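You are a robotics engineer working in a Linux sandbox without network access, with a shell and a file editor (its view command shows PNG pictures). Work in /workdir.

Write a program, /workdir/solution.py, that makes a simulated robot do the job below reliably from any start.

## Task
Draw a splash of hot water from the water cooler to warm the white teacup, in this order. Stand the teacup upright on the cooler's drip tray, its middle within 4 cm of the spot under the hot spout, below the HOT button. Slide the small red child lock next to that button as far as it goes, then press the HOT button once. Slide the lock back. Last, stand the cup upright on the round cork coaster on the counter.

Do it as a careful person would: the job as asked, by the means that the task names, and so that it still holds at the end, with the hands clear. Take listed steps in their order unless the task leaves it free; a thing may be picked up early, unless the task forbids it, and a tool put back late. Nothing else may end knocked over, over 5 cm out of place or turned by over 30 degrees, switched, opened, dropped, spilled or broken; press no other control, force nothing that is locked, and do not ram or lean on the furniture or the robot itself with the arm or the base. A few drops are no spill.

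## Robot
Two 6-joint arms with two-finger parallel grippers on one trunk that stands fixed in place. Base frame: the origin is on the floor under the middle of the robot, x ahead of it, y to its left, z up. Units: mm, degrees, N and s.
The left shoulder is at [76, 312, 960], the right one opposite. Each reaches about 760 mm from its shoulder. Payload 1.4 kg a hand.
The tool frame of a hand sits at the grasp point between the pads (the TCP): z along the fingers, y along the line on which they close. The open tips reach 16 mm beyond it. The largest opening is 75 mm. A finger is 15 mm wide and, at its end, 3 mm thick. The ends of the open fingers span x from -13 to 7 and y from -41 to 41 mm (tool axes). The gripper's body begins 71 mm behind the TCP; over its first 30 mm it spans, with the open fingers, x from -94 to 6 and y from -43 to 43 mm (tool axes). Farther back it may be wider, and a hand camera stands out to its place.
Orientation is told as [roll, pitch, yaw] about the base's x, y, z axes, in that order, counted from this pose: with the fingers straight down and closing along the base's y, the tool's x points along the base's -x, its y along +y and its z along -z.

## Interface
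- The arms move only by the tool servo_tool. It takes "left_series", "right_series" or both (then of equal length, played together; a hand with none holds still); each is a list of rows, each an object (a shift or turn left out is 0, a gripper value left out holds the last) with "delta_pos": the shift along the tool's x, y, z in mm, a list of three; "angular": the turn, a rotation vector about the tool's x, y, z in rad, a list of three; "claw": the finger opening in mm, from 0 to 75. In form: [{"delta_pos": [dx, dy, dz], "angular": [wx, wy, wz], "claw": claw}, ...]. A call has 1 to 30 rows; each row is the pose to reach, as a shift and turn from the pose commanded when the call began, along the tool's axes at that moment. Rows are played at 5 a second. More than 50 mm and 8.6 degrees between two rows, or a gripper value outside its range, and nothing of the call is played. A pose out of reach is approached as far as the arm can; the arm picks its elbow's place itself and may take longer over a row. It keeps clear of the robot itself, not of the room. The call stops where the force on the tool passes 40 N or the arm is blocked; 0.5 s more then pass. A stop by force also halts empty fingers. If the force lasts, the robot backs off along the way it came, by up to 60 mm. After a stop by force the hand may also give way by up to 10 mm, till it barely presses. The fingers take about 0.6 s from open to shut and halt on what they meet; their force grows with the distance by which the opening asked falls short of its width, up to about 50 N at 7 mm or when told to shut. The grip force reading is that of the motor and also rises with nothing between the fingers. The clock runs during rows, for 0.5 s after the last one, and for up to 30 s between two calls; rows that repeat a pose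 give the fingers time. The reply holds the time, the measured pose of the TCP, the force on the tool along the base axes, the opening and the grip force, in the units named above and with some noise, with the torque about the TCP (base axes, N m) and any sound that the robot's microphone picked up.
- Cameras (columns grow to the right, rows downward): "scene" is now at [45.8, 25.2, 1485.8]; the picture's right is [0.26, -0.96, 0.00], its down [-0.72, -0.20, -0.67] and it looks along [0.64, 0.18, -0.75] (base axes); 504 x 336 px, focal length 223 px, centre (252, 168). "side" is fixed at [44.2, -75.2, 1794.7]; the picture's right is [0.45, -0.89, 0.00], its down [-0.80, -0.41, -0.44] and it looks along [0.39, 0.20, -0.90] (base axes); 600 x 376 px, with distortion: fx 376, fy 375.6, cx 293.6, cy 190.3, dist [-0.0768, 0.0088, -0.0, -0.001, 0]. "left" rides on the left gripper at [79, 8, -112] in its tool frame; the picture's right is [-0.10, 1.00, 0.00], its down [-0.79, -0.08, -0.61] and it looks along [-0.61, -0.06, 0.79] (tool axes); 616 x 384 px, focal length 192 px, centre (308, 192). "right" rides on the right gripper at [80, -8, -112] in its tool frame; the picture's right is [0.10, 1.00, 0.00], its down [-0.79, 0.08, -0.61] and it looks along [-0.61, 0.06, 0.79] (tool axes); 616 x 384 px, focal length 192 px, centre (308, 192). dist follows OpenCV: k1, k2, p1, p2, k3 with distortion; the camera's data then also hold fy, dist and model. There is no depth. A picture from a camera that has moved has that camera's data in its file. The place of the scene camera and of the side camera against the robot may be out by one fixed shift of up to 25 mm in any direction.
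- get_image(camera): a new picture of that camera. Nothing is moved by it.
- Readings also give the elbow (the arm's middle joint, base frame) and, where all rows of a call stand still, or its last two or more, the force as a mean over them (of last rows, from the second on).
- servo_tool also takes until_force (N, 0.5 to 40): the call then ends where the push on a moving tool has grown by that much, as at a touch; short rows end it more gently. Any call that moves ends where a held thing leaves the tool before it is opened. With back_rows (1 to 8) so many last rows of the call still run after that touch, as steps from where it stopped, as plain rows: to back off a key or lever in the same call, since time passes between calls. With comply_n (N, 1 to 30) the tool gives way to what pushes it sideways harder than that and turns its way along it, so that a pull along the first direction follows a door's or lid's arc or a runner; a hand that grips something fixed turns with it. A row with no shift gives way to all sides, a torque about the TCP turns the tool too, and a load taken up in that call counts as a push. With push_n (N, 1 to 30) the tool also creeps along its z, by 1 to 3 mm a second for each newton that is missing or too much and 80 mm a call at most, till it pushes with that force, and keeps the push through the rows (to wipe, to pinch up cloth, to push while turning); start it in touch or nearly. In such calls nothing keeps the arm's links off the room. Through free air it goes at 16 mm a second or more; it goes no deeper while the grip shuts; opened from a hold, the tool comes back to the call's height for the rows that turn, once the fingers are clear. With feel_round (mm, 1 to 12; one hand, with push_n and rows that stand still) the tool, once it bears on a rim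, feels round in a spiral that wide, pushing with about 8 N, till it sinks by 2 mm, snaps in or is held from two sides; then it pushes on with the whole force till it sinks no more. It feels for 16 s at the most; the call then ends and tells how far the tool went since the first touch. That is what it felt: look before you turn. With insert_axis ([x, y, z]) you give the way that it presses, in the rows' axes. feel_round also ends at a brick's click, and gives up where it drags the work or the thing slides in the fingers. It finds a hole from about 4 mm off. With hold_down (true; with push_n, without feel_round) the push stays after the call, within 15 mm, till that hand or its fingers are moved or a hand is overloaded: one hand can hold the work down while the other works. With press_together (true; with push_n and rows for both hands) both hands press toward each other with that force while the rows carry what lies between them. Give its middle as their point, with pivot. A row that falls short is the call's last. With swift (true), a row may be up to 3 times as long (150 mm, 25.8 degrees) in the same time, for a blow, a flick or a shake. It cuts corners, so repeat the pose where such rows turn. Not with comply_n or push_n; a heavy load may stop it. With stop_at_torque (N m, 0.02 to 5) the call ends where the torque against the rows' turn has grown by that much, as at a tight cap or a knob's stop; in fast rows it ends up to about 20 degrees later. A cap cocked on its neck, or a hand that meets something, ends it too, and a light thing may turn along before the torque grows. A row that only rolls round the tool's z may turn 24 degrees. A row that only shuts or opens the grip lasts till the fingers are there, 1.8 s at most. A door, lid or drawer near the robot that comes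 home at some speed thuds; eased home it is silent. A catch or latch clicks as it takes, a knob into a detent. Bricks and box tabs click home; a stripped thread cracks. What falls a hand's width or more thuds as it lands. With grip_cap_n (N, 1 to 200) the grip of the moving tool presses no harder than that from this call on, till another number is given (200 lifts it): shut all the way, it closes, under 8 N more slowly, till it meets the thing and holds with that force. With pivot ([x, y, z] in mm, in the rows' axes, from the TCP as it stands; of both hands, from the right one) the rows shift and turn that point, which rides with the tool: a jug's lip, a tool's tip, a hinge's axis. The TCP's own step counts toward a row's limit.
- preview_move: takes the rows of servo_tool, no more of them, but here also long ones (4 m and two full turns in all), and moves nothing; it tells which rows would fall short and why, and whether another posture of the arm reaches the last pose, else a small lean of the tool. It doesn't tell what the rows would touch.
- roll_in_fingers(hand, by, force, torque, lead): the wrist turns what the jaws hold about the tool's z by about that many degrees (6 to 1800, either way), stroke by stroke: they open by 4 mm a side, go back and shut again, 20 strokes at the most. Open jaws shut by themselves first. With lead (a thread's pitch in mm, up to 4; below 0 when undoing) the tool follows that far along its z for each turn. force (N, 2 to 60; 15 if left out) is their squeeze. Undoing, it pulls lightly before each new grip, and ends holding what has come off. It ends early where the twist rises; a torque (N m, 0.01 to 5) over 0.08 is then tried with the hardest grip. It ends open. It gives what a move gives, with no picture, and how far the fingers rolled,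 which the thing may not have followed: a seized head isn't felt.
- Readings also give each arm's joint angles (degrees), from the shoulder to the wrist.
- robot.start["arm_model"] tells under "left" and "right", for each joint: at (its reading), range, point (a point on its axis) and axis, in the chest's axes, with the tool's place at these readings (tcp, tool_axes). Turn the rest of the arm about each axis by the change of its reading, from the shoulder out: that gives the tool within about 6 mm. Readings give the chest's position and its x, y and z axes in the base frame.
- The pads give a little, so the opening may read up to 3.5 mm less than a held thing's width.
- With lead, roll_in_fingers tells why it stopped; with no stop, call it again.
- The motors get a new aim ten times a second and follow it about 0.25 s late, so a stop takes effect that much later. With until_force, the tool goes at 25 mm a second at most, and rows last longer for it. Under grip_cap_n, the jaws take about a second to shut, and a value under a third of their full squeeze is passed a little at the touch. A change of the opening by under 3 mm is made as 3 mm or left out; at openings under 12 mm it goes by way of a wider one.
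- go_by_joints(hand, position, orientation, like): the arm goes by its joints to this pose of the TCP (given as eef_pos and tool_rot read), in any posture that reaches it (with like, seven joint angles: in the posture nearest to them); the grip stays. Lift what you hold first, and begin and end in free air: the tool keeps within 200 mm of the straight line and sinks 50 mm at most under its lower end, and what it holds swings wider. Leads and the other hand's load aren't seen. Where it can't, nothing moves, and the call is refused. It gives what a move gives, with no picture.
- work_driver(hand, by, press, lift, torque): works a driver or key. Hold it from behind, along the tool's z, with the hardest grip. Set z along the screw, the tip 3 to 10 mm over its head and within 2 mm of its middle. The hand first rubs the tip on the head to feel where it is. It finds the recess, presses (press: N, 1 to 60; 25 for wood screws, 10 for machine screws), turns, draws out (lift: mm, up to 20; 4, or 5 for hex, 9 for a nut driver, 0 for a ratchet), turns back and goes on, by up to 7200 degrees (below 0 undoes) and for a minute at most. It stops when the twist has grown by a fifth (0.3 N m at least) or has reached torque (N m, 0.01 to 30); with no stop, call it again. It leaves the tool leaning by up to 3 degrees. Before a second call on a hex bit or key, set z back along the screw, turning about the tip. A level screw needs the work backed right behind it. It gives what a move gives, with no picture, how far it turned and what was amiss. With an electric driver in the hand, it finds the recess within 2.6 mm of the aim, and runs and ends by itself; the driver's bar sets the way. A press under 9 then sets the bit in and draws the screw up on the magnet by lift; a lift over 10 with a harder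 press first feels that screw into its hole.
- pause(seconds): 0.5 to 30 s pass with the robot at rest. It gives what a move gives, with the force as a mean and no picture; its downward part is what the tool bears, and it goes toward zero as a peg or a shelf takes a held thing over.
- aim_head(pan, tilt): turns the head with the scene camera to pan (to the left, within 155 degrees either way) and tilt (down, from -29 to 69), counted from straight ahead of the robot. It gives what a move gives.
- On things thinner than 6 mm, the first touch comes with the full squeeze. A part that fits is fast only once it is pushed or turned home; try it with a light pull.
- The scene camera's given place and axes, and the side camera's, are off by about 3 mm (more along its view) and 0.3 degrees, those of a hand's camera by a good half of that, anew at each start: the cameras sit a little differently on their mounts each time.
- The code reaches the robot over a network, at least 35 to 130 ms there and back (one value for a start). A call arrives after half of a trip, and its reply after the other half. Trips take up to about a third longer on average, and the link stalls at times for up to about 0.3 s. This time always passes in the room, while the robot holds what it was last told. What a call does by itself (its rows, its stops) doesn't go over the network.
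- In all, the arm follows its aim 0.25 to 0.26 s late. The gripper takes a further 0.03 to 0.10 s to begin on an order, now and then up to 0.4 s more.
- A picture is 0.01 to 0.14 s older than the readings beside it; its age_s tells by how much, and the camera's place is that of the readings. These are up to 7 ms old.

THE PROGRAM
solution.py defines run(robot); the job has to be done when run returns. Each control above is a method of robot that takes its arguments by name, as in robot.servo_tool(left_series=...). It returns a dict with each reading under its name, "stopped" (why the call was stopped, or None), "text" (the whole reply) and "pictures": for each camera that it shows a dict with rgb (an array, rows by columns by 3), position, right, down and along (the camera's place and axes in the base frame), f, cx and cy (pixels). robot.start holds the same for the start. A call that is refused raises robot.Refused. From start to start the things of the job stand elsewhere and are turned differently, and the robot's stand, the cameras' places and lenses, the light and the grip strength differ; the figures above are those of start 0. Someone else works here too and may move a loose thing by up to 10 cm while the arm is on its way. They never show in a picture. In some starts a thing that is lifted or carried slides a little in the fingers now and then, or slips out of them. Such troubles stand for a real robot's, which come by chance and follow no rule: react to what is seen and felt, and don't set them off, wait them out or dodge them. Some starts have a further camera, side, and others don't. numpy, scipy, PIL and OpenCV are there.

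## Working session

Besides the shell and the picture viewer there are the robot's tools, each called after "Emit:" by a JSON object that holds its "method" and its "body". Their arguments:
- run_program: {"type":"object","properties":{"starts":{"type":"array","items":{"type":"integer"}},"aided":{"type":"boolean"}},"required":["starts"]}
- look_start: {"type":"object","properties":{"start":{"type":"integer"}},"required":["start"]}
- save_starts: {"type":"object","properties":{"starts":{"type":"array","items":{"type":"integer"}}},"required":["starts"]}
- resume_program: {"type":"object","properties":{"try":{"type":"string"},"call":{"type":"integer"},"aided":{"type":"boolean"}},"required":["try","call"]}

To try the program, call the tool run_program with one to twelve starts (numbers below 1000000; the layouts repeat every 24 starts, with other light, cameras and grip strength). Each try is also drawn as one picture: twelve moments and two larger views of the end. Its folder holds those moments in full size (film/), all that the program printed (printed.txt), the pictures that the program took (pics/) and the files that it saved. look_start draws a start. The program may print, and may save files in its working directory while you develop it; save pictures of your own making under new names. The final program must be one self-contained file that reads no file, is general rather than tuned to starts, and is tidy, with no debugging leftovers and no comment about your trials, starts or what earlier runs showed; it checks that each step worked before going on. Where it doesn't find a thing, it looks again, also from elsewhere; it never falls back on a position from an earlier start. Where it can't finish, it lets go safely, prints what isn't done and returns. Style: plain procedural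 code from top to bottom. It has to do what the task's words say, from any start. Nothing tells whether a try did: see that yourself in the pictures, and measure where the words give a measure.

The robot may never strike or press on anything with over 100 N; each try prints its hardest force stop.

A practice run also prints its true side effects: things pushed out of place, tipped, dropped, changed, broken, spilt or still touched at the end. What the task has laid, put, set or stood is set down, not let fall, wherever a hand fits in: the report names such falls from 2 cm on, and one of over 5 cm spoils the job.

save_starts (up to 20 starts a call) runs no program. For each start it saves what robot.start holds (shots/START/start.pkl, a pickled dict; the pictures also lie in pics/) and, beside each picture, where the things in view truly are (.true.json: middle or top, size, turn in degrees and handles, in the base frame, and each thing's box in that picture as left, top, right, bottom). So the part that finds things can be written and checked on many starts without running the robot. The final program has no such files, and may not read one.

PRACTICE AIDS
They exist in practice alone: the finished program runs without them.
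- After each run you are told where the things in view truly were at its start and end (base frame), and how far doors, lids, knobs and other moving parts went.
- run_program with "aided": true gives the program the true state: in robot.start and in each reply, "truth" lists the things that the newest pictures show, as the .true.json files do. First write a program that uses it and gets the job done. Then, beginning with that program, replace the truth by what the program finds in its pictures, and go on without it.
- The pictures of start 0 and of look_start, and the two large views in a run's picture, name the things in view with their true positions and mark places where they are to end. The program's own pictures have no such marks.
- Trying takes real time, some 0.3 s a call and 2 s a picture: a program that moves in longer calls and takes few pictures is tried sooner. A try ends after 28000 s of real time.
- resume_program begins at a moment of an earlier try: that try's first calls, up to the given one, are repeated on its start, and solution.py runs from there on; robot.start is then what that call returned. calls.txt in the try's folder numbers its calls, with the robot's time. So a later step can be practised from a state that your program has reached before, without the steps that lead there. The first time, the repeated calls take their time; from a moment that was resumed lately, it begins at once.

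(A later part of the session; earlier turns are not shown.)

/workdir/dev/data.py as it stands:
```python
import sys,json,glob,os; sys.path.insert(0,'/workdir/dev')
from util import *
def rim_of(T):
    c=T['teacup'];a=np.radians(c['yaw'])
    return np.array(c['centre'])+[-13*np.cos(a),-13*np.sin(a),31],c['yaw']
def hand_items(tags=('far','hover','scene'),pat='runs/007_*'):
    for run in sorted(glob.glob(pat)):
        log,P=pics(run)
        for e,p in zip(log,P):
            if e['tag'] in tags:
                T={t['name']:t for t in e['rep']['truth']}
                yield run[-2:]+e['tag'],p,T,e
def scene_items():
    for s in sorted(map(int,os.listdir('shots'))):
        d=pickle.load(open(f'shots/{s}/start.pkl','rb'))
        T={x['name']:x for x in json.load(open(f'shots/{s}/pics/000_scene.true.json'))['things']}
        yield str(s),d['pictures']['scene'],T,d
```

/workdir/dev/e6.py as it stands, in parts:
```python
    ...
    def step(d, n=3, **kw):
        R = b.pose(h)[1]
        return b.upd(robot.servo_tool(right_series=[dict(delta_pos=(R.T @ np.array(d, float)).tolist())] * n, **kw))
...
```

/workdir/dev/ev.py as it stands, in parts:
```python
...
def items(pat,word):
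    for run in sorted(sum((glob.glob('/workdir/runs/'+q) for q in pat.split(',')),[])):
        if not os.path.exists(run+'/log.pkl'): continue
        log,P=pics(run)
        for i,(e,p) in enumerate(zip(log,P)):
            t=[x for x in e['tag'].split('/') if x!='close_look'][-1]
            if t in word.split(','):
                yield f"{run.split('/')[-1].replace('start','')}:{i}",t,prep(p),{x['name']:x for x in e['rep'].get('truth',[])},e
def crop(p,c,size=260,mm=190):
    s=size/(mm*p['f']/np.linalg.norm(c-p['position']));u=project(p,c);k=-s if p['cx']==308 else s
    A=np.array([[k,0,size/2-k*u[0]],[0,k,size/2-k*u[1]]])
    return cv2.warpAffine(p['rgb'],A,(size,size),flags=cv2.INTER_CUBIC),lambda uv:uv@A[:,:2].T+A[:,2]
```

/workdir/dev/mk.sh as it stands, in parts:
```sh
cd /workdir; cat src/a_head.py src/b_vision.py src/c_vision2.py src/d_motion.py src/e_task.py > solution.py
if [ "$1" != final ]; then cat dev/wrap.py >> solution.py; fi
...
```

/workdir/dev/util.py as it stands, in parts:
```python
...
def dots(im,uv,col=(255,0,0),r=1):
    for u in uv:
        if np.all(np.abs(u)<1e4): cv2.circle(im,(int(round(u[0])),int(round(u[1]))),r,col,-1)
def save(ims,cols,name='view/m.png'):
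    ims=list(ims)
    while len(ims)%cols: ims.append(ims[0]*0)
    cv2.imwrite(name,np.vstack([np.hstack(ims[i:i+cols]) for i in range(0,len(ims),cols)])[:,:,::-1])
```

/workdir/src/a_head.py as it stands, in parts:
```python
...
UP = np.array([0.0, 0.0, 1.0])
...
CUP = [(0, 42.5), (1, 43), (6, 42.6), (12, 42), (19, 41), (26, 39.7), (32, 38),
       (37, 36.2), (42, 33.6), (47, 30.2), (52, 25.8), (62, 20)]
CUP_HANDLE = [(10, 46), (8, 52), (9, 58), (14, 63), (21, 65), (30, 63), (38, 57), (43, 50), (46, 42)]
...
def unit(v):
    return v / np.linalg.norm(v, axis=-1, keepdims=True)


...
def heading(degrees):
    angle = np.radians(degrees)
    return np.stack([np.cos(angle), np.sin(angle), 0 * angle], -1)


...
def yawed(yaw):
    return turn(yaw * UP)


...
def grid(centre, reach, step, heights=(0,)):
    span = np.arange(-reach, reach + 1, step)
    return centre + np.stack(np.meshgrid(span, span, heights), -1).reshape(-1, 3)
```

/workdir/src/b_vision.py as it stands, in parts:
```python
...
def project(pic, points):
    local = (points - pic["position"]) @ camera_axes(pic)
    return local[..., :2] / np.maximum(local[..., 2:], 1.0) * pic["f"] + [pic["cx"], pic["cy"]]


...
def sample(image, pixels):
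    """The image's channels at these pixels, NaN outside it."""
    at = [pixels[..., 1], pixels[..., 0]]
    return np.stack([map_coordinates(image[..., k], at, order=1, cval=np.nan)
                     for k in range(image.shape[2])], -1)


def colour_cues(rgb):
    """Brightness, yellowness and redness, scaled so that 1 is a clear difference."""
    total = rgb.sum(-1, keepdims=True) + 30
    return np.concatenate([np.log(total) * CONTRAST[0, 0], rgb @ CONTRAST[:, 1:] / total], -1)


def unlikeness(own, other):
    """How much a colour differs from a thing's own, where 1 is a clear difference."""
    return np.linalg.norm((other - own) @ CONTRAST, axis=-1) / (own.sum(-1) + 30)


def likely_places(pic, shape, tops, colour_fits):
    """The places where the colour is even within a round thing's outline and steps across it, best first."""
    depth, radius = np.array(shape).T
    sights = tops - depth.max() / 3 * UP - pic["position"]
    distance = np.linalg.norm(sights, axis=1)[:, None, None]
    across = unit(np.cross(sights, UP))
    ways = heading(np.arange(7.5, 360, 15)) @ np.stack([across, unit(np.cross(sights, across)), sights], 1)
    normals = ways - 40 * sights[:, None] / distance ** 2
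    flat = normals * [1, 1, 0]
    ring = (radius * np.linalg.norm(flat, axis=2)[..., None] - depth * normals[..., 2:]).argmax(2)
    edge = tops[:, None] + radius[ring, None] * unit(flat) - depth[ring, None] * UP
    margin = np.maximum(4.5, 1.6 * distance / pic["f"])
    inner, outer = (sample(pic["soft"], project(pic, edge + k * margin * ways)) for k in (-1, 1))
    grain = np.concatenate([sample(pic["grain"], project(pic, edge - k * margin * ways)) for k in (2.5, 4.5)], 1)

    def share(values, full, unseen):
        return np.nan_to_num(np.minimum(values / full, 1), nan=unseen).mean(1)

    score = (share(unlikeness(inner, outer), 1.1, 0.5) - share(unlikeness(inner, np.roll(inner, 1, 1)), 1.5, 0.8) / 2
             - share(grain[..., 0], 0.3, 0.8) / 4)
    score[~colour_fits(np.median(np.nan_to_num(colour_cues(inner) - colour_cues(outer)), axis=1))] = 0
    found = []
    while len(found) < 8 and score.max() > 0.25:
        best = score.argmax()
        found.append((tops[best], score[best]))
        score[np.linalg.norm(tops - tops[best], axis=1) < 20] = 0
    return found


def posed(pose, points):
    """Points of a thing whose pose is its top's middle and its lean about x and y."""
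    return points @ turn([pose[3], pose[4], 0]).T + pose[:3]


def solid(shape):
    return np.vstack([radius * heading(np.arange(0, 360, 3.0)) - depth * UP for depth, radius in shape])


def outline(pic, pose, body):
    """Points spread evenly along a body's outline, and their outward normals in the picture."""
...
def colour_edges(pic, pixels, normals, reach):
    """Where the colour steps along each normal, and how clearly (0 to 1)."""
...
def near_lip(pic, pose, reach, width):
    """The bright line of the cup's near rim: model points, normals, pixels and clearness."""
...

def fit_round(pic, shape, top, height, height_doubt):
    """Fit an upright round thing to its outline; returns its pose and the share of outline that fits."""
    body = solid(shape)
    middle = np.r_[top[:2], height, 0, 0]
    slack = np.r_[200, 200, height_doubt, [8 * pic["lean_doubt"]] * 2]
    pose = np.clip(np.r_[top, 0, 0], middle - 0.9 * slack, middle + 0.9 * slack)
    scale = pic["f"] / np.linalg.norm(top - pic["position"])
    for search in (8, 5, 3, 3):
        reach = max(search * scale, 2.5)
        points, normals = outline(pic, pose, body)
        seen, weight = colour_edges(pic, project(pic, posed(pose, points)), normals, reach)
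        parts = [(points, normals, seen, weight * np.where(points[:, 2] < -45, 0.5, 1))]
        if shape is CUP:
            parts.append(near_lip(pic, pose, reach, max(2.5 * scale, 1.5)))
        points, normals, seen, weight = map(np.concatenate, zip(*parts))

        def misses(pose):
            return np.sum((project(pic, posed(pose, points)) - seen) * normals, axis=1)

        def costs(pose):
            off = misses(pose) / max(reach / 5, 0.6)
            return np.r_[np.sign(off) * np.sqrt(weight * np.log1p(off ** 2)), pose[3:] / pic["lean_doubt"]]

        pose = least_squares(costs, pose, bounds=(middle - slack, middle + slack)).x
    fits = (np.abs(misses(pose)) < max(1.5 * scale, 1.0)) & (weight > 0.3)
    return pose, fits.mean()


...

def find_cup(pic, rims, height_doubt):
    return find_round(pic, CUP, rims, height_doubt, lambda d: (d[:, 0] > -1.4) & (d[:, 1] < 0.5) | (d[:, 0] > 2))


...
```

```bash
cd /workdir && cat > dev/feat2.py <<'E'
import sys; sys.path.insert(0,'/workdir/dev')
from ev import *
REF=pickle.load(open('ref.pkl','rb'));rng=np.random.default_rng(int(sys.argv[2]))
def feats(p,f):
    pose=f.pose;body=solid(CUP);pts,nrm=outline(p,pose,body);px=project(p,posed(pose,pts));sc=p['f']/np.linalg.norm(pose[:3]-p['position'])
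    F={'share':f.share,'score':f.score}
    mid=px.mean(0);inside=np.concatenate([mid+(px-mid)*k for k in (0.92,0.85,0.78,0.7,0.6,0.5,0.35)])
    g=sample(p['grain'],inside)[:,0]
    for c in (0.1,0.2,0.4): F[f'grain{c}']=np.nanmean(np.minimum(g/c,1))
    y=sample(p['cues'],inside)[:,1];ok=~np.isnan(y);u=(inside-mid)[ok]/40;A=np.c_[u,u**2,u[:,0]*u[:,1],np.ones(len(u))]
    r=np.abs(y[ok]-A@np.linalg.lstsq(A,y[ok],rcond=None)[0])
    for c in (0.3,0.8): F[f'yel{c}']=np.minimum(r/c,1).mean()
    tan=nrm[:,::-1]*[1,-1];h=max(1.5*sc,1)
    def d(a,b): return np.nan_to_num(unlikeness(sample(p['soft'],a),sample(p['soft'],b)))
    gn=d(px-h*nrm,px+h*nrm);gt=d(px-h*tan,px+h*tan)
    for c in (0.1,0.3): F[f'ori{c}']=np.mean((gn-gt)/(gn+gt+c))
    q=px-3*h*nrm;gi=d(q-h*nrm,q+h*nrm);gti=d(q-h*tan,q+h*tan)
    for c in (0.1,0.3): F[f'in{c}']=np.mean((gn-np.hypot(gi,gti))/(gn+np.hypot(gi,gti)+c)); F[f'int{c}']=np.mean((gn-gti)/(gn+gti+c))
    lp,ln,ls,lw=near_lip(p,pose,2.5,max(2.5*sc,1.5));lpx=project(p,posed(pose,lp));F['lip']=np.mean(lw*(np.linalg.norm(ls-lpx,axis=1)<1.5))
    lt=ln[:,::-1]*[1,-1];gn=np.maximum(d(lpx,lpx+2*h*ln),d(lpx,lpx-2*h*ln));gt=d(lpx-h*lt,lpx+h*lt);F['lipori']=np.mean((gn-gt)/(gn+gt+0.1))
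    F['lean']=np.linalg.norm(pose[3:])/10
    return F
D=[]
for n,t,p,T,e in items(sys.argv[1],'inspect_cup,take_handle,turn_cup,cup_to_tray,cup_to_coaster'):
    if n not in REF: continue
    ref=REF[n]
    c=find_cup(p,grid(ref[:3]+rng.uniform(-1,1,3)*[20,20,15],70,5,(-24,-12,0,12,24)),40)
    for f in p['fits']: D.append((n,feats(p,f),np.linalg.norm(f.top-ref[:3])+np.linalg.norm(f.pose[3:]-ref[3:])))
pickle.dump(D,open(f'/tmp/feat2_{sys.argv[2]}.pkl','wb'))
E
python dev/feat2.py '012*,013*,014*' 1 & python dev/feat2.py '012*,013*,014*' 2; wait; cat > /tmp/lr3.py <<'E'
import pickle,numpy as np,itertools
from scipy.optimize import minimize
np.set_printoptions(precision=2,suppress=True,linewidth=150)
D=sum((pickle.load(open(f'/tmp/feat2_{k}.pkl','rb')) for k in (1,2)),[])
names=list(D[0][1]);X=np.array([list(d[1].values()) for d in D]);e=np.array([d[2] for d in D]);k=(e<4)|(e>25);X=np.nan_to_num(X[k]);y=np.where(e[k]<4,1,-1)
for i,n in enumerate(names): print(n,np.percentile(X[y>0,i],[0,3,50,97,100]),np.percentile(X[y<0,i],[0,3,50,97,100]))
def fit(idx):
    A=np.c_[X[:,idx],np.ones(len(X))]
    r=minimize(lambda w:np.logaddexp(0,-y*(A@w)).sum()+0.01*w[:-1]@w[:-1],np.zeros(A.shape[1]));s=A@r.x
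    return r.fun,[names[i] for i in idx],r.x,np.sort(s[y>0])[:3],np.sort(s[y<0])[-3:]
for m in (1,2,3):
    for r in sorted((fit(list(c)) for c in itertools.combinations(range(len(names)),m)),key=lambda r:r[0])[:3]: print(round(r[0],1),*r[1:])
E
python /tmp/lr3.py
```

```text
share [0.36 0.5  0.79 0.93 0.96] [0.09 0.17 0.33 0.51 0.67]
score [0.39 0.45 0.64 0.85 0.89] [0.34 0.38 0.54 0.67 0.82]
grain0.1 [0.46 0.47 0.65 0.78 0.79] [0.35 0.47 0.75 0.97 1.  ]
grain0.2 [0.25 0.28 0.41 0.59 0.6 ] [0.2  0.28 0.56 0.87 0.97]
grain0.4 [0.13 0.14 0.24 0.38 0.4 ] [0.1  0.15 0.36 0.64 0.78]
yel0.3 [0.43 0.46 0.59 0.74 0.78] [0.26 0.34 0.75 0.9  0.93]
yel0.8 [0.19 0.2  0.3  0.46 0.47] [0.1  0.14 0.46 0.73 0.82]
ori0.1 [0.28 0.41 0.57 0.65 0.68] [-0.07  0.05  0.2   0.49  0.57]
ori0.3 [0.23 0.34 0.51 0.59 0.6 ] [-0.06  0.04  0.18  0.4   0.49]
in0.1 [0.23 0.31 0.52 0.67 0.71] [-0.22 -0.11  0.06  0.38  0.47]
int0.1 [0.45 0.53 0.75 0.84 0.87] [-0.02  0.05  0.25  0.6   0.68]
in0.3 [0.2  0.26 0.47 0.61 0.64] [-0.18 -0.09  0.06  0.33  0.41]
int0.3 [0.36 0.43 0.68 0.75 0.77] [-0.01  0.04  0.22  0.49  0.57]
lip [0.03 0.23 0.85 1.   1.  ] [0.   0.01 0.19 0.69 0.92]
lipori [0.21 0.48 0.73 0.85 0.87] [-0.31 -0.13  0.21  0.64  0.79]
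lean [0.02 0.05 0.32 0.7  0.92] [0.   0.06 0.31 0.78 1.21]
123.3 ['share'] [ 27.21 -14.75] [-5.05 -4.81 -4.57] [1.34 2.05 3.47]
175.8 ['int0.3'] [ 25.51 -11.81] [-2.53 -2.49 -2.47] [2.37 2.51 2.82]
175.8 ['int0.1'] [ 22.69 -12.35] [-2.19 -2.14 -2.13] [2.58 2.61 3.1 ]
62.2 ['in0.1', 'lip'] [ 25.95   8.71 -13.79] [-4.86 -4.77 -4.75] [0.41 0.52 1.93]
66.6 ['in0.3', 'lip'] [ 27.61   8.57 -13.26] [-4.68 -4.62 -4.6 ] [0.77 0.77 1.63]
69.6 ['int0.1', 'lip'] [ 24.69   8.07 -17.62] [-3.75 -3.69 -3.67] [1.95 3.29 5.65]
57.7 ['in0.1', 'int0.1', 'lip'] [ 16.76  11.05   8.86 -16.61] [-4.76 -4.67 -4.66] [0.62 0.67 3.66]
59.0 ['in0.1', 'int0.3', 'lip'] [ 17.72  10.45   8.77 -15.75] [-4.86 -4.78 -4.76] [0.32 0.4  3.24]
59.0 ['int0.1', 'in0.3', 'lip'] [ 12.97  16.21   8.71 -16.74] [-4.62 -4.55 -4.53] [0.43 0.99 3.78]
```

```bash
cd /workdir && cat > /tmp/lr4.py <<'E'
import pickle,numpy as np,collections
np.set_printoptions(precision=2,suppress=True,linewidth=150)
G=collections.defaultdict(list)
for k in (1,2):
    for n,F,e in pickle.load(open(f'/tmp/feat2_{k}.pkl','rb')): G[n[2:],k].append((F,e))
for W in ({'share':1,'score':1},{'share':1,'int0.1':1},{'share':1,'in0.1':1},{'int0.1':1.5,'lipori':.5},{'share':.7,'int0.1':1,'lipori':.3},{'share':.5,'int0.1':1,'lip':.3}):
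    M=[];Tr=[];Fa=[];E=[]
    for key,L in G.items():
        s=np.array([sum(w*F[k] for k,w in W.items()) for F,e in L]);e=np.array([e for F,e in L])
        E.append((e[s.argmax()].round(),e.min().round(),key[0]))
        if (e<10).any() and (e>25).any(): M.append(s[e<10].max()-s[e>25].max());Tr.append(s[e<10].max());Fa.append(s[e>45].max(initial=0))
    print(W,'\n margin',np.sort(M)[:6],'true',np.sort(Tr)[:6],'far false',np.sort(Fa)[-6:],'\n',[(int(a),int(b),c) for a,b,c in sorted(E)[::-1][:7]])
E
python /tmp/lr4.py
```

```text
{'share': 1, 'score': 1} 
 margin [-0.06  0.    0.04  0.05  0.09  0.11] true [1.   1.02 1.15 1.16 1.17 1.17] far false [1.14 1.14 1.15 1.15 1.17 1.24] 
 [(46, 0, '4_50:27'), (25, 17, '4_48:6'), (17, 2, '4_48:6'), (14, 5, '4_51:25'), (14, 1, '4_51:25'), (14, 0, '4_55:4'), (10, 0, '2_48:4')]
{'share': 1, 'int0.1': 1} 
 margin [0.06 0.11 0.18 0.2  0.22 0.23] true [0.89 0.91 1.03 1.03 1.03 1.04] far false [0.98 0.98 1.   1.01 1.02 1.02] 
 [(25, 17, '4_48:6'), (14, 5, '4_51:25'), (13, 1, '4_51:25'), (9, 9, '4_54:9'), (7, 7, '4_50:13'), (3, 2, '4_50:11'), (3, 0, '2_49:6')]
{'share': 1, 'in0.1': 1} 
 margin [0.08 0.12 0.16 0.19 0.2  0.21] true [0.67 0.69 0.79 0.82 0.84 0.84] far false [0.84 0.85 0.85 0.85 0.85 0.85] 
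 [(25, 17, '4_48:6'), (14, 5, '4_51:25'), (13, 1, '4_51:25'), (9, 9, '4_54:9'), (7, 7, '4_50:13'), (3, 2, '4_50:11'), (3, 0, '2_49:6')]
{'int0.1': 1.5, 'lipori': 0.5} 
 margin [0.09 0.11 0.23 0.27 0.27 0.28] true [1.01 1.01 1.07 1.07 1.09 1.09] far false [1.05 1.07 1.07 1.1  1.14 1.15] 
 [(25, 17, '4_48:6'), (9, 9, '4_54:9'), (9, 0, '4_53:16'), (9, 0, '4_53:16'), (8, 0, '4_49:16'), (7, 7, '4_50:13'), (5, 5, '4_51:25')]
{'share': 0.7, 'int0.1': 1, 'lipori': 0.3} 
 margin [0.1  0.12 0.2  0.24 0.25 0.26] true [0.96 0.97 1.05 1.06 1.07 1.07] far false [1.02 1.04 1.04 1.05 1.07 1.08] 
 [(25, 17, '4_48:6'), (14, 5, '4_51:25'), (9, 9, '4_54:9'), (8, 0, '4_49:16'), (7, 7, '4_50:13'), (3, 2, '4_50:11'), (3, 0, '2_49:6')]
{'share': 0.5, 'int0.1': 1, 'lip': 0.3} 
 margin [0.1  0.11 0.21 0.21 0.24 0.27] true [0.78 0.79 0.94 0.95 0.99 1.01] far false [0.9  0.92 0.92 0.95 0.97 0.97] 
 [(25, 17, '4_48:6'), (9, 9, '4_54:9'), (8, 0, '4_49:16'), (7, 7, '4_50:13'), (5, 5, '4_51:25'), (3, 2, '4_50:11'), (3, 0, '4_50:4')]
```

```bash
cd /workdir && python - <<'E'
s=open('src/b_vision.py').read()
a=s.index('def fit_round');b=s.index('def find_cup')
s=s[:a]+'''def step(pic, pixels, others):
    return np.nan_to_num(unlikeness(sample(pic["soft"], pixels), sample(pic["soft"], others)))


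def crispness(pic, pixels, normals, width):
    """Near 1 where the colour steps across a line but not along its inner side, near 0 in clutter."""
    inner, along = pixels - 3 * width * normals, width * normals[:, ::-1] * [1, -1]
    across = step(pic, pixels - width * normals, pixels + width * normals)
    lengthwise = step(pic, inner - along, inner + along)
    return np.mean((across - lengthwise) / (across + lengthwise + 0.1))


def fit_round(pic, shape, top, height, height_doubt):
    """Fit an upright round thing to its outline; the fit's quality is above 1 where it is plain to see."""
    body = solid(shape)
    middle = np.r_[top[:2], height, 0, 0]
    slack = np.r_[200, 200, height_doubt, [7 * pic["lean_doubt"]] * 2]
    pose = np.clip(np.r_[top, 0, 0], middle - 0.9 * slack, middle + 0.9 * slack)
    scale = pic["f"] / np.linalg.norm(top - pic["position"])
    for search in (8, 5, 3, 3):
        reach = max(search * scale, 2.5)
        points, normals = outline(pic, pose, body)
        seen, weight = colour_edges(pic, project(pic, posed(pose, points)), normals, reach)
        parts = [(points, normals, seen, weight * np.where(points[:, 2] < -45, 0.5, 1))]
        if shape is CUP:
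            parts.append(near_lip(pic, pose, reach, max(2.5 * scale, 1.5)))
        points, normals, seen, weight = map(np.concatenate, zip(*parts))

        def misses(pose):
            return np.sum((project(pic, posed(pose, points)) - seen) * normals, axis=1)

        def costs(pose):
            off = misses(pose) / max(reach / 5, 0.6)
            return np.r_[np.sign(off) * np.sqrt(weight * np.log1p(off ** 2)), pose[3:] / pic["lean_doubt"]]

        pose = least_squares(costs, pose, bounds=(middle - slack, middle + slack)).x
    width = max(1.5 * scale, 1.0)
    share = np.mean((np.abs(misses(pose)) < width) & (weight > 0.3))
    points, normals = outline(pic, pose, body)
    quality = share + crispness(pic, project(pic, posed(pose, points)), normals, width)
    return SimpleNamespace(top=pose[:3], pose=pose, quality=quality)


def find_round(pic, shape, tops, height_doubt, colour_fits):
    """The best fit of a round thing with its top near one of these places, or None."""
    fits = [fit_round(pic, shape, top, np.median(tops[:, 2]), height_doubt)
            for top in likely_places(pic, shape, tops, colour_fits)]
    pic['fits']=fits
    return max((fit for fit in fits if fit.quality > 0.8), key=lambda fit: fit.quality, default=None)


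'''+s[b:]
s=s.replace("found.append((tops[best], score[best]))","found.append(tops[best])")
open('src/b_vision.py','w').write(s)
E
cat > /tmp/v.py <<'E'
import sys; sys.path.insert(0,'/workdir/dev')
from ev import *
REF=pickle.load(open('ref.pkl','rb'));ims=[]
for n,t,p,T,e in items('014*','inspect_cup,take_handle,turn_cup'):
    if n[4:] not in '48:3 48:6 49:4 52:3 53:6 55:4 53:4 51:7 52:4 54:6 49:20 55:7'.split(): continue
    rim,yaw=rim_of(T);pose=REF[n];d,r=np.array(CUP_HANDLE,float).T
    line=r[:,None]*heading(np.array(yaw))-d[:,None]*UP
    im,f=crop(p,posed(pose,line[4]),250,100)
    s=np.cross(UP,heading(np.array(yaw)))*5.5
    dots(im,f(project(p,posed(pose,line+s))),(255,0,0),1);dots(im,f(project(p,posed(pose,line-s))),(0,0,255),1)
    ims.append(im)
save(ims,6)
E
python /tmp/v.py
```

```text
(no output)
```

View /workdir/view/m.png

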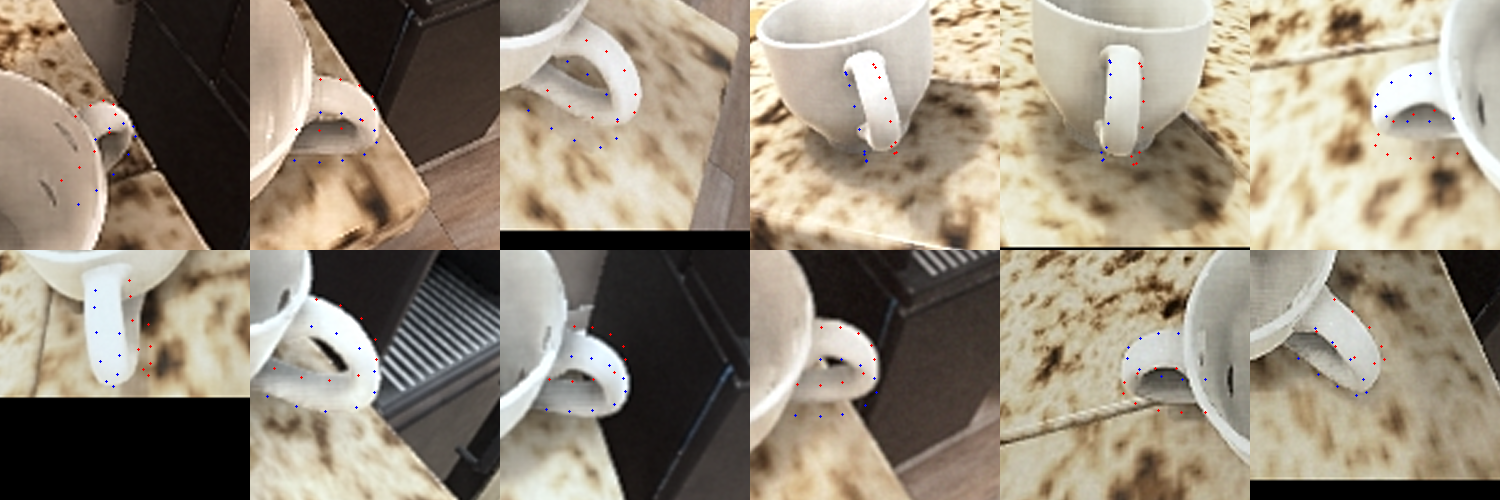

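```bash
cd /workdir && python - <<'E'
s=open('src/b_vision.py').read()
s=s.replace("    return np.mean((across - lengthwise) / (across + lengthwise + 0.1))","    return (across - lengthwise) / (across + lengthwise + 0.1)")
s=s.replace("normals, width)\n    return SimpleNamespace(top","normals, width).mean()\n    return SimpleNamespace(top")
open('src/b_vision.py','w').write(s)
E
cat > dev/th.py <<'E'
import sys; sys.path.insert(0,'/workdir/dev')
from ev import *
REF=pickle.load(open('ref.pkl','rb'))
OUT=[(5,44),(4.5,52),(6,60),(11,66),(20,69),(29,67),(37,61),(43,52),(47,42),(48,34)]
def parts(pic,pose):
    d,r=np.array(OUT,float).T
    loop=np.vstack([np.column_stack([r,0*r+k,-d]) for k in (-5,5)])
    body=cv2.convexHull(project(pic,posed(pose,solid(CUP)*[1.04,1.04,1])).astype(np.float32))
    own=np.nanmedian(sample(pic['soft'],project(pic,posed(pose,41.5*heading(np.arange(0,360,10.))))),axis=0)
    width=max(1.5*pic['f']/np.linalg.norm(pose[:3]-pic['position']),1)
    toward=unit((pic['position']-pose[:3])*[1,1,0]);R=[]
    for a in np.arange(0,360,3.):
        pts,nrm=outline(pic,pose,loop@yawed(a).T);px=project(pic,posed(pose,pts))
        clear=np.array([cv2.pointPolygonTest(body,q,False)<0 for q in px.tolist()])
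        front=(pts@toward>40)
        col=sample(pic['soft'],px-2*width*nrm)
        vis=(clear|front)&(np.linalg.norm(pts[:,:2],axis=1)>48)&~np.isnan(col[:,0])
        cr=[crispness(pic,px+k*width*nrm,nrm,width) for k in (-1,0,1)]
        dc=colour_cues(col)-colour_cues(own)
        R.append((vis,clear,np.array(cr),np.nan_to_num(dc),pts[:,2]))
    return R
D=[]
for n,t,p,T,e in items(sys.argv[1],'inspect_cup,take_handle,turn_cup,cup_to_tray,cup_to_coaster'):
    if n in REF: D.append((n[2:],t,rim_of(T)[1],parts(p,REF[n])))
pickle.dump(D,open('/tmp/th.pkl','wb'))
E
python dev/th.py '012*,013*,014*'; cat > /tmp/th2.py <<'E'
import pickle,numpy as np
np.set_printoptions(precision=2,suppress=True,linewidth=150)
D=pickle.load(open('/tmp/th.pkl','rb'));H=np.arange(0,360,3.)
wrap=lambda a:(a+180)%360-180
def test(name,f):
    E=[];M=[]
    for n,t,yaw,R in D:
        s=np.array([f(cr,dc,z)[vis].sum() for vis,clear,cr,dc,z in R]);s=np.convolve(np.tile(s,3),[.25,.5,.25],'same')[120:240]
        off=np.abs(wrap(H-yaw));E.append((round(wrap(H[s.argmax()]-yaw)),n,t[:4],round(s.max())));M.append(s[off<12].max()-s[off>25].max())
    E.sort(key=lambda e:-abs(e[0]));print(name,[e for e in E[:7]],'med',np.median([abs(e[0]) for e in E]),'margin',np.sort(M)[[0,2,4,6,10,50]])
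u=lambda dc:np.minimum(np.linalg.norm(dc*[.7,.7,.7],axis=1)/1.5,1)
test('c0',lambda cr,dc,z:cr[1]-.3)
test('cmax',lambda cr,dc,z:cr.max(0)-.5)
test('cmean',lambda cr,dc,z:cr.mean(0)-.25)
test('c0u',lambda cr,dc,z:cr[1]-.1-.5*u(dc))
test('c0uu',lambda cr,dc,z:cr[1]+.2-u(dc))
test('cmeanu',lambda cr,dc,z:cr.mean(0)+.2-u(dc))
test('u',lambda cr,dc,z:.5-u(dc))
E
python /tmp/th2.py
```

```text
c0 [(-169, '4_50:4', 'turn', 2), (165, '4_54:24', 'cup_', 0), (-163, '3_49:3', 'insp', 1), (152, '4_49:4', 'turn', 0), (-150, '3_49:5', 'turn', -7), (-148, '4_48:19', 'insp', 1), (-137, '3_48:7', 'cup_', 2)] med 116.0 margin [-11.12  -9.96  -9.78  -9.63  -8.54  -1.22]
cmax [(-163, '3_49:3', 'insp', 2), (-163, '4_49:3', 'insp', 1), (-163, '4_50:4', 'turn', 3), (-156, '3_49:4', 'turn', 3), (152, '4_49:4', 'turn', 0), (-150, '3_49:5', 'turn', -3), (140, '4_51:8', 'take', 0)] med 129.0 margin [-11.83 -11.21  -9.73  -9.46  -9.35  -2.4 ]
cmean [(157, '2_49:8', 'turn', 4), (-156, '3_49:4', 'turn', 3), (152, '4_49:4', 'turn', 0), (149, '4_50:4', 'turn', 2), (-137, '4_55:24', 'take', 2), (136, '3_68:8', 'take', 3), (136, '4_50:11', 'take', 4)] med 18.0 margin [-8.5  -8.32 -8.05 -7.6  -6.88 -0.57]
c0u [(-169, '4_50:4', 'turn', 3), (-167, '4_53:6', 'insp', -1), (165, '4_54:24', 'cup_', 0), (-163, '2_49:3', 'insp', -1), (-163, '3_49:3', 'insp', 1), (-163, '4_49:3', 'insp', 0), (-156, '3_49:4', 'turn', -2)] med 132.0 margin [-20.34 -17.25 -16.1  -15.89 -14.06  -5.65]
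c0uu [(179, '4_51:6', 'insp', -7), (-169, '4_50:4', 'turn', 6), (-167, '4_53:6', 'insp', 7), (-163, '3_49:3', 'insp', 3), (-163, '4_49:3', 'insp', 3), (-156, '3_49:4', 'turn', -1), (153, '4_49:19', 'insp', -3)] med 132.0 margin [-27.88 -20.71 -18.45 -17.78 -16.09  -5.91]
cmeanu [(-179, '4_48:16', 'take', 0), (176, '4_51:6', 'insp', -9), (-169, '4_50:4', 'turn', 5), (-167, '4_53:6', 'insp', 4), (-163, '3_49:3', 'insp', 2), (-163, '4_49:3', 'insp', 2), (157, '2_49:8', 'turn', 8)] med 132.0 margin [-24.42 -20.06 -18.52 -17.86 -15.28  -6.34]
u [(177, '4_54:19', 'insp', -7), (-174, '3_49:5', 'turn', -4), (-173, '2_49:8', 'turn', 5), (-172, '4_50:4', 'turn', 4), (-166, '2_49:3', 'insp', 0), (-164, '4_53:6', 'insp', 14), (-163, '3_49:3', 'insp', 2)] med 100.0 margin [-25.37 -12.96 -12.28 -11.03 -10.55  -3.66]
```

```bash
cd /workdir && cat > /tmp/v.py <<'E'
import sys; sys.path.insert(0,'/workdir/dev')
from ev import *
REF=pickle.load(open('ref.pkl','rb'));ims=[]
D={d[0]:d for d in pickle.load(open('/tmp/th.pkl','rb'))}
OUT=[(5,44),(4.5,52),(6,60),(11,66),(20,69),(29,67),(37,61),(43,52),(47,42),(48,34)]
d,r=np.array(OUT,float).T
loop=np.vstack([np.column_stack([r,0*r+k,-d]) for k in (-5,5)])
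for n,t,p,T,e in items('014*','inspect_cup,take_handle,turn_cup'):
    if n[4:] not in '48:3 48:6 49:4 52:3 53:6 55:4 53:4 51:7 52:4 54:6 49:20 55:7'.split(): continue
    rim,yaw=rim_of(T);pose=REF[n];R=D[n[2:]][3];H=np.arange(0,360,3.)
    s=np.array([x[2][1][x[0]].mean() if x[0].any() else -1 for x in R]);s[np.abs(wrap(H-yaw))>12]=-9;k=s.argmax()
    pts,nrm=outline(p,pose,loop@yawed(H[k]).T);px=project(p,posed(pose,pts))
    im,f=crop(p,posed(pose,pts.mean(0)),250,80)
    vis=R[k][0];c=R[k][2][1]
    dots(im,f(px[vis&(c>0.4)]),(0,160,0),1);dots(im,f(px[vis&(c<=0.4)]),(255,0,0),1);dots(im,f(px[~vis]),(0,0,255),1)
    cv2.putText(im,f'{s[k]:.2f} {wrap(H[k]-yaw):.0f}',(2,12),0,0.4,(255,0,255),1)
    ims.append(im)
save(ims,6)
E
python /tmp/v.py
```

```text
(no output)
```

View /workdir/view/m.png

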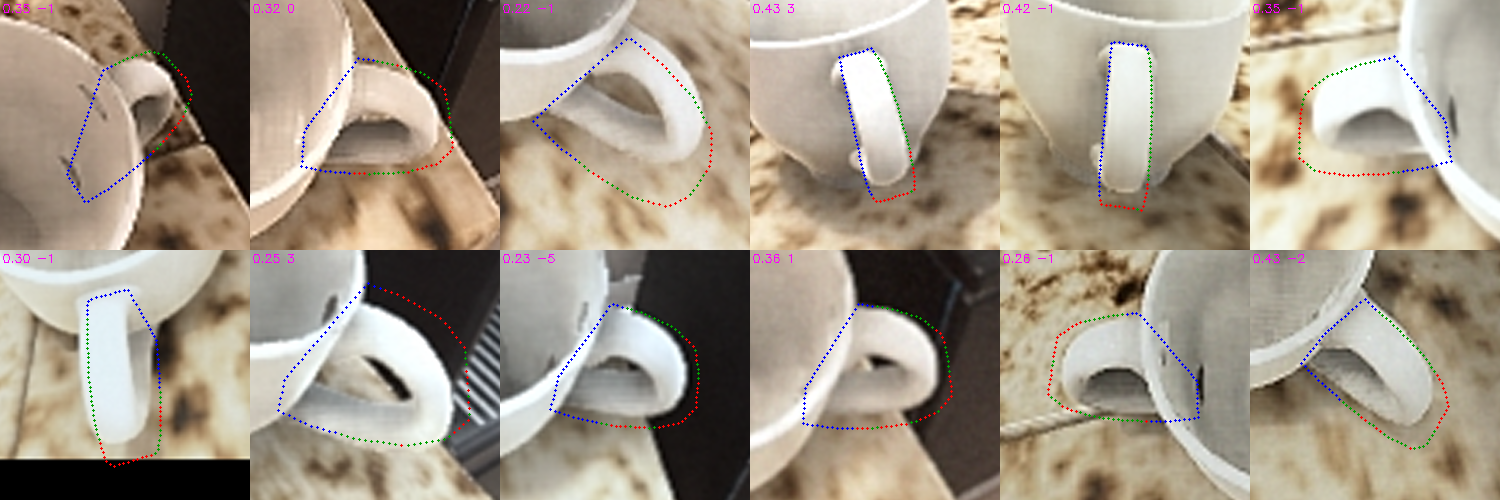

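```bash
cd /workdir && cat > /tmp/fh.py <<'E'
import sys; sys.path.insert(0,'/workdir/dev')
from ev import *
REF=pickle.load(open('ref.pkl','rb'));L=[]
for n,t,p,T,e in items('014*,013*','inspect_cup,take_handle,turn_cup'):
    pose=REF[n];body=cv2.convexHull(project(p,posed(pose,solid(CUP)*[1.04,1.04,1])).astype(np.float32))
    m=np.zeros(p['rgb'].shape[:2],np.uint8);cv2.fillConvexPoly(m,body.astype(np.int32),1)
    L.append([p,pose,rim_of(T)[1],m[...,None].astype(np.float32),0])
X=np.array([(6,44),(6,52),(8,59),(13,64),(20,66),(27,64),(33,59),(38,51),(42,42),(44,34),(5,1.5)],float)
def one(X,p,pose,a,m):
    d,r=X[:-1].T;w,c=X[-1];o=unit(np.c_[r-48,0*r,-d+22])
    loop=np.vstack([np.column_stack([r,0*r+k,-d]) for k in (-w,w)]+[np.c_[r,0*r,-d]+c*o])
    pts,nrm=outline(p,pose,loop@yawed(a).T);px=project(p,posed(pose,pts));toward=unit((p['position']-pose[:3])*[1,1,0])
    vis=((sample(m,px)[:,0]<0.5)|(pts@toward>40))&(np.linalg.norm(pts[:,:2],axis=1)>47)
    width=max(1.5*p['f']/np.linalg.norm(pose[:3]-p['position']),1)
    return crispness(p,px,nrm,width)[vis].mean() if vis.sum()>5 else 0
tot=lambda X:np.mean([one(X,p,pose,a+o,m) for p,pose,a,m,o in L])
for it,h in enumerate((2,1,1,.5)):
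    for l in L: l[4]=max(np.arange(-9,10,1.),key=lambda o:one(X,l[0],l[1],l[2]+o,l[3]))
    best=tot(X)
    for i in range(len(X)):
        for j in (0,1):
            if i in(0,9) and j==1: continue
            for s in (h,-h):
                Y=X.copy();Y[i,j]+=s*(0.5 if i==10 else 1);v=tot(Y)
                if v>best: best,X=v,Y;break
    print(round(best,3),X.tolist())
print(np.array([l[4] for l in L]))
E
time python /tmp/fh.py
```

```text
0.615 [[6.0, 44.0], [4.0, 52.0], [8.0, 59.0], [13.0, 64.0], [18.0, 64.0], [25.0, 64.0], [33.0, 59.0], [36.0, 51.0], [44.0, 44.0], [44.0, 34.0], [5.0, 1.5]]
0.634 [[7.0, 44.0], [4.0, 51.0], [8.0, 59.0], [13.0, 64.0], [19.0, 64.0], [24.0, 64.0], [32.0, 59.0], [36.0, 51.0], [43.0, 44.0], [43.0, 34.0], [5.0, 1.5]]
0.642 [[7.0, 44.0], [4.0, 50.0], [8.0, 59.0], [14.0, 64.0], [19.0, 64.0], [23.0, 64.0], [31.0, 59.0], [36.0, 51.0], [42.0, 44.0], [44.0, 34.0], [5.0, 1.5]]
0.647 [[7.0, 44.0], [4.0, 50.0], [7.5, 59.0], [14.5, 64.0], [19.5, 64.5], [22.5, 64.0], [30.5, 58.5], [36.0, 51.0], [41.5, 44.0], [44.0, 34.0], [5.0, 1.5]]
[-1. -2. -1. -2.  5.  6.  4. -2. -2. -3. -3. -2. -3. -1. -1. -1. -2. -2. -1. -1.  6.  5.  5.  0. -2.  5.  4.  2.  3.  2.  2.  1.  2. -1.  1.  2.  3.  0.  3.  1.  0. -1.
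 -2.  2.  2. -3. -3. -4. -1. -1. -3.  0. -3. -4. -5. -1. -3. -5. -4. -1. -1.  1. -1. -1.  1.  1.  2.  0.  0.  0. -1. -3. -2. -2.  0.  1. -1.  0.]
real	0m11.084s
user	0m10.329s
sys	0m0.902s
```

```bash
cd /workdir && sed -i 's/^OUT=.*/OUT=[(6,44),(5,51),(8,59),(14,64),(19,65),(24,64),(31,59),(36,51),(41,44),(44,34)]/' dev/th.py && python dev/th.py '012*,013*,014*' && cat >> /tmp/th2.py <<'E'
test('c0b',lambda cr,dc,z:cr[1]-.2)
test('cmeanb',lambda cr,dc,z:cr.mean(0)-.15)
test('cmeanu2',lambda cr,dc,z:cr.mean(0)-.05-.3*u(dc))
test('cmeanu3',lambda cr,dc,z:cr.mean(0)+.1-.5*u(dc))
E
python /tmp/th2.py | cut -c1-260
```

```text
c0 [(168, '4_53:3', 'insp', 4), (156, '3_49:4', 'turn', 5), (-146, '4_53:19', 'insp', 4), (139, '4_55:24', 'take', 0), (132, '4_49:7', 'take', 2), (-132, '4_55:19', 'take', 1), (131, '4_51:21', 'take', 0)] med 3.0 margin [-11.84  -5.64  -4.17  -3.79  -1.76   2
cmax [(171, '3_49:4', 'turn', 4), (-146, '4_53:19', 'insp', 4), (137, '4_51:8', 'take', 0), (132, '4_49:7', 'take', 1), (132, '4_54:24', 'cup_', 1), (-132, '4_55:19', 'take', 2), (-131, '3_48:7', 'cup_', 3)] med 4.0 margin [-12.98  -6.93  -6.06  -5.24  -4.76  
cmean [(-130, '4_53:9', 'cup_', 2), (-129, '4_51:10', 'cup_', 3), (-128, '4_49:9', 'cup_', 2), (126, '4_49:20', 'take', 3), (27, '4_54:16', 'take', 9), (25, '4_49:16', 'take', 3), (24, '4_51:17', 'take', 4)] med 3.0 margin [-11.23  -3.97  -2.97  -2.32  -1.47  
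c0u [(153, '3_49:4', 'turn', 6), (-146, '4_53:19', 'insp', 9), (136, '4_49:16', 'take', 1), (135, '4_55:10', 'cup_', 1), (-135, '4_55:19', 'take', 1), (133, '4_50:20', 'take', 1), (-133, '4_53:16', 'take', 2)] med 3.0 margin [-12.12  -6.43  -5.84  -5.16  -4.27
c0uu [(-146, '4_53:19', 'insp', 17), (136, '4_49:9', 'cup_', 2), (133, '4_50:20', 'take', 2), (-130, '4_53:9', 'cup_', 2), (87, '4_54:4', 'turn', 8), (80, '3_48:4', 'turn', 5), (80, '4_48:4', 'turn', 5)] med 3.0 margin [-11.45  -5.85  -4.69  -4.24  -2.7    6.5
cmeanu [(176, '4_51:6', 'insp', 1), (-146, '4_53:19', 'insp', 15), (135, '4_55:10', 'cup_', 1), (134, '3_68:16', 'take', 1), (133, '4_50:20', 'take', 1), (-133, '4_53:9', 'cup_', 2), (-132, '4_51:10', 'cup_', 1)] med 3.0 margin [-11.3   -5.92  -5.05  -3.85  -3
u [(-180, '4_54:16', 'take', 0), (179, '4_51:6', 'insp', 1), (154, '4_53:6', 'insp', 8), (-140, '4_53:19', 'insp', 14), (-129, '4_50:23', 'insp', 13), (129, '4_54:25', 'cup_', 1), (115, '2_49:7', 'insp', 6)] med 4.0 margin [-7.78 -6.45 -4.43 -3.18 -1.81  3.09]
c0b [(-146, '4_53:19', 'insp', 7), (-130, '4_53:9', 'cup_', 3), (27, '4_54:16', 'take', 12), (25, '4_49:16', 'take', 6), (24, '4_51:10', 'cup_', 5), (24, '4_51:17', 'take', 8), (23, '3_68:16', 'take', 6)] med 2.5 margin [-10.9   -3.16  -2.24  -1.77  -0.64   6.
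cmeanb [(-28, '4_48:3', 'insp', 5), (27, '4_54:16', 'take', 13), (25, '4_49:9', 'cup_', 5), (25, '4_49:16', 'take', 7), (24, '4_51:10', 'cup_', 6), (24, '4_51:17', 'take', 8), (23, '3_68:16', 'take', 6)] med 2.5 margin [-10.28  -2.04  -1.26  -0.81   0.4    6.6
cmeanu2 [(27, '4_54:16', 'take', 11), (25, '4_49:9', 'cup_', 3), (25, '4_49:16', 'take', 5), (24, '4_51:10', 'cup_', 4), (24, '4_51:17', 'take', 7), (23, '3_68:16', 'take', 5), (-23, '4_50:20', 'take', 4)] med 2.0 margin [-10.64  -1.94  -1.49  -1.12   0.23   6
cmeanu3 [(-146, '4_53:19', 'insp', 14), (27, '4_54:16', 'take', 13), (25, '4_49:16', 'take', 7), (24, '4_51:10', 'cup_', 6), (24, '4_51:17', 'take', 9), (24, '4_54:9', 'cup_', 7), (23, '3_68:16', 'take', 6)] med 2.0 margin [-10.08  -0.9   -0.49  -0.36   0.58  
```

```bash
cd /workdir && cat > /tmp/th3.py <<'E'
import pickle,numpy as np
np.set_printoptions(precision=1,suppress=True,linewidth=150)
D=pickle.load(open('/tmp/th.pkl','rb'));H=np.arange(0,360,3.)
wrap=lambda a:(a+180)%360-180
def test(name,f):
    E=[]
    for n,t,yaw,R in D:
        if t[:4] not in('insp','turn'): continue
        s=np.array([f(cr,dc,z)[vis].sum() for vis,clear,cr,dc,z in R]);s=np.convolve(np.tile(s,3),[.25,.5,.25],'same')[120:240]
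        off=np.abs(wrap(H-yaw));E.append((s[off<12].max()-s[off>25].max(),n+t[0],round(wrap(H[s.argmax()]-yaw)),round(s.max())))
    E.sort();print(name,' '.join(f'{n}:{m:.1f}/{e}/{s}' for m,n,e,s in E[:9]),'med',np.median([e[0] for e in E]).round(1),np.median([e[3] for e in E]))
u=lambda dc:np.minimum(np.linalg.norm(dc*[.7,.7,.7],axis=1)/1.5,1)
test('cmeanb',lambda cr,dc,z:cr.mean(0)-.15)
test('cmeanu2',lambda cr,dc,z:cr.mean(0)-.05-.3*u(dc))
test('cmeanu3',lambda cr,dc,z:cr.mean(0)+.1-.5*u(dc))
test('cmeanu4',lambda cr,dc,z:cr.mean(0)-.3*u(dc))
test('c0u4',lambda cr,dc,z:cr[1]-.4*u(dc))
E
python /tmp/th3.py
```

```text
cmeanb 4_48:3i:-0.9/-28/5 2_48:3i:0.4/-1/4 3_48:3i:0.4/2/5 4_53:19i:0.6/-5/8 2_49:6t:0.8/-12/5 2_49:11i:0.9/4/3 4_52:19i:2.1/-2/7 4_53:3i:2.7/-3/8 4_48:4t:2.9/-1/6 med 11.5 15.0
cmeanu2 4_53:19i:0.2/-5/10 2_49:6t:0.7/-12/6 4_48:4t:0.8/-1/4 2_49:11i:1.1/4/3 4_54:4t:1.3/0/6 4_53:3i:2.4/-3/9 3_49:4t:3.0/6/9 4_51:4t:3.0/3/6 3_48:4t:3.1/-1/6 med 12.4 15.0
cmeanu3 4_53:19i:-0.4/-146/14 2_49:11i:0.3/7/5 2_49:6t:0.5/-12/7 4_48:4t:0.6/-1/5 4_54:4t:1.6/0/8 4_51:4t:2.8/3/8 3_48:4t:3.3/-1/8 4_51:3i:3.8/0/7 4_51:6i:3.9/2/10 med 15.1 19.0
cmeanu4 4_53:19i:0.0/-5/11 2_49:11i:0.5/4/4 2_49:6t:0.6/-12/6 4_48:4t:1.7/-1/5 4_54:4t:2.2/0/8 4_51:4t:3.2/3/7 4_53:3i:3.4/-3/11 4_51:3i:3.8/0/7 3_48:4t:3.9/-1/8 med 13.5 18.0
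c0u4 4_53:19i:-1.4/-146/12 2_49:6t:0.2/-12/7 4_48:4t:0.6/-1/5 2_49:11i:1.5/4/6 4_53:3i:1.9/-6/11 4_54:4t:2.4/0/8 3_48:4t:3.2/-1/6 4_51:3i:4.0/0/8 3_49:4t:4.3/6/11 med 13.9 17.0
```

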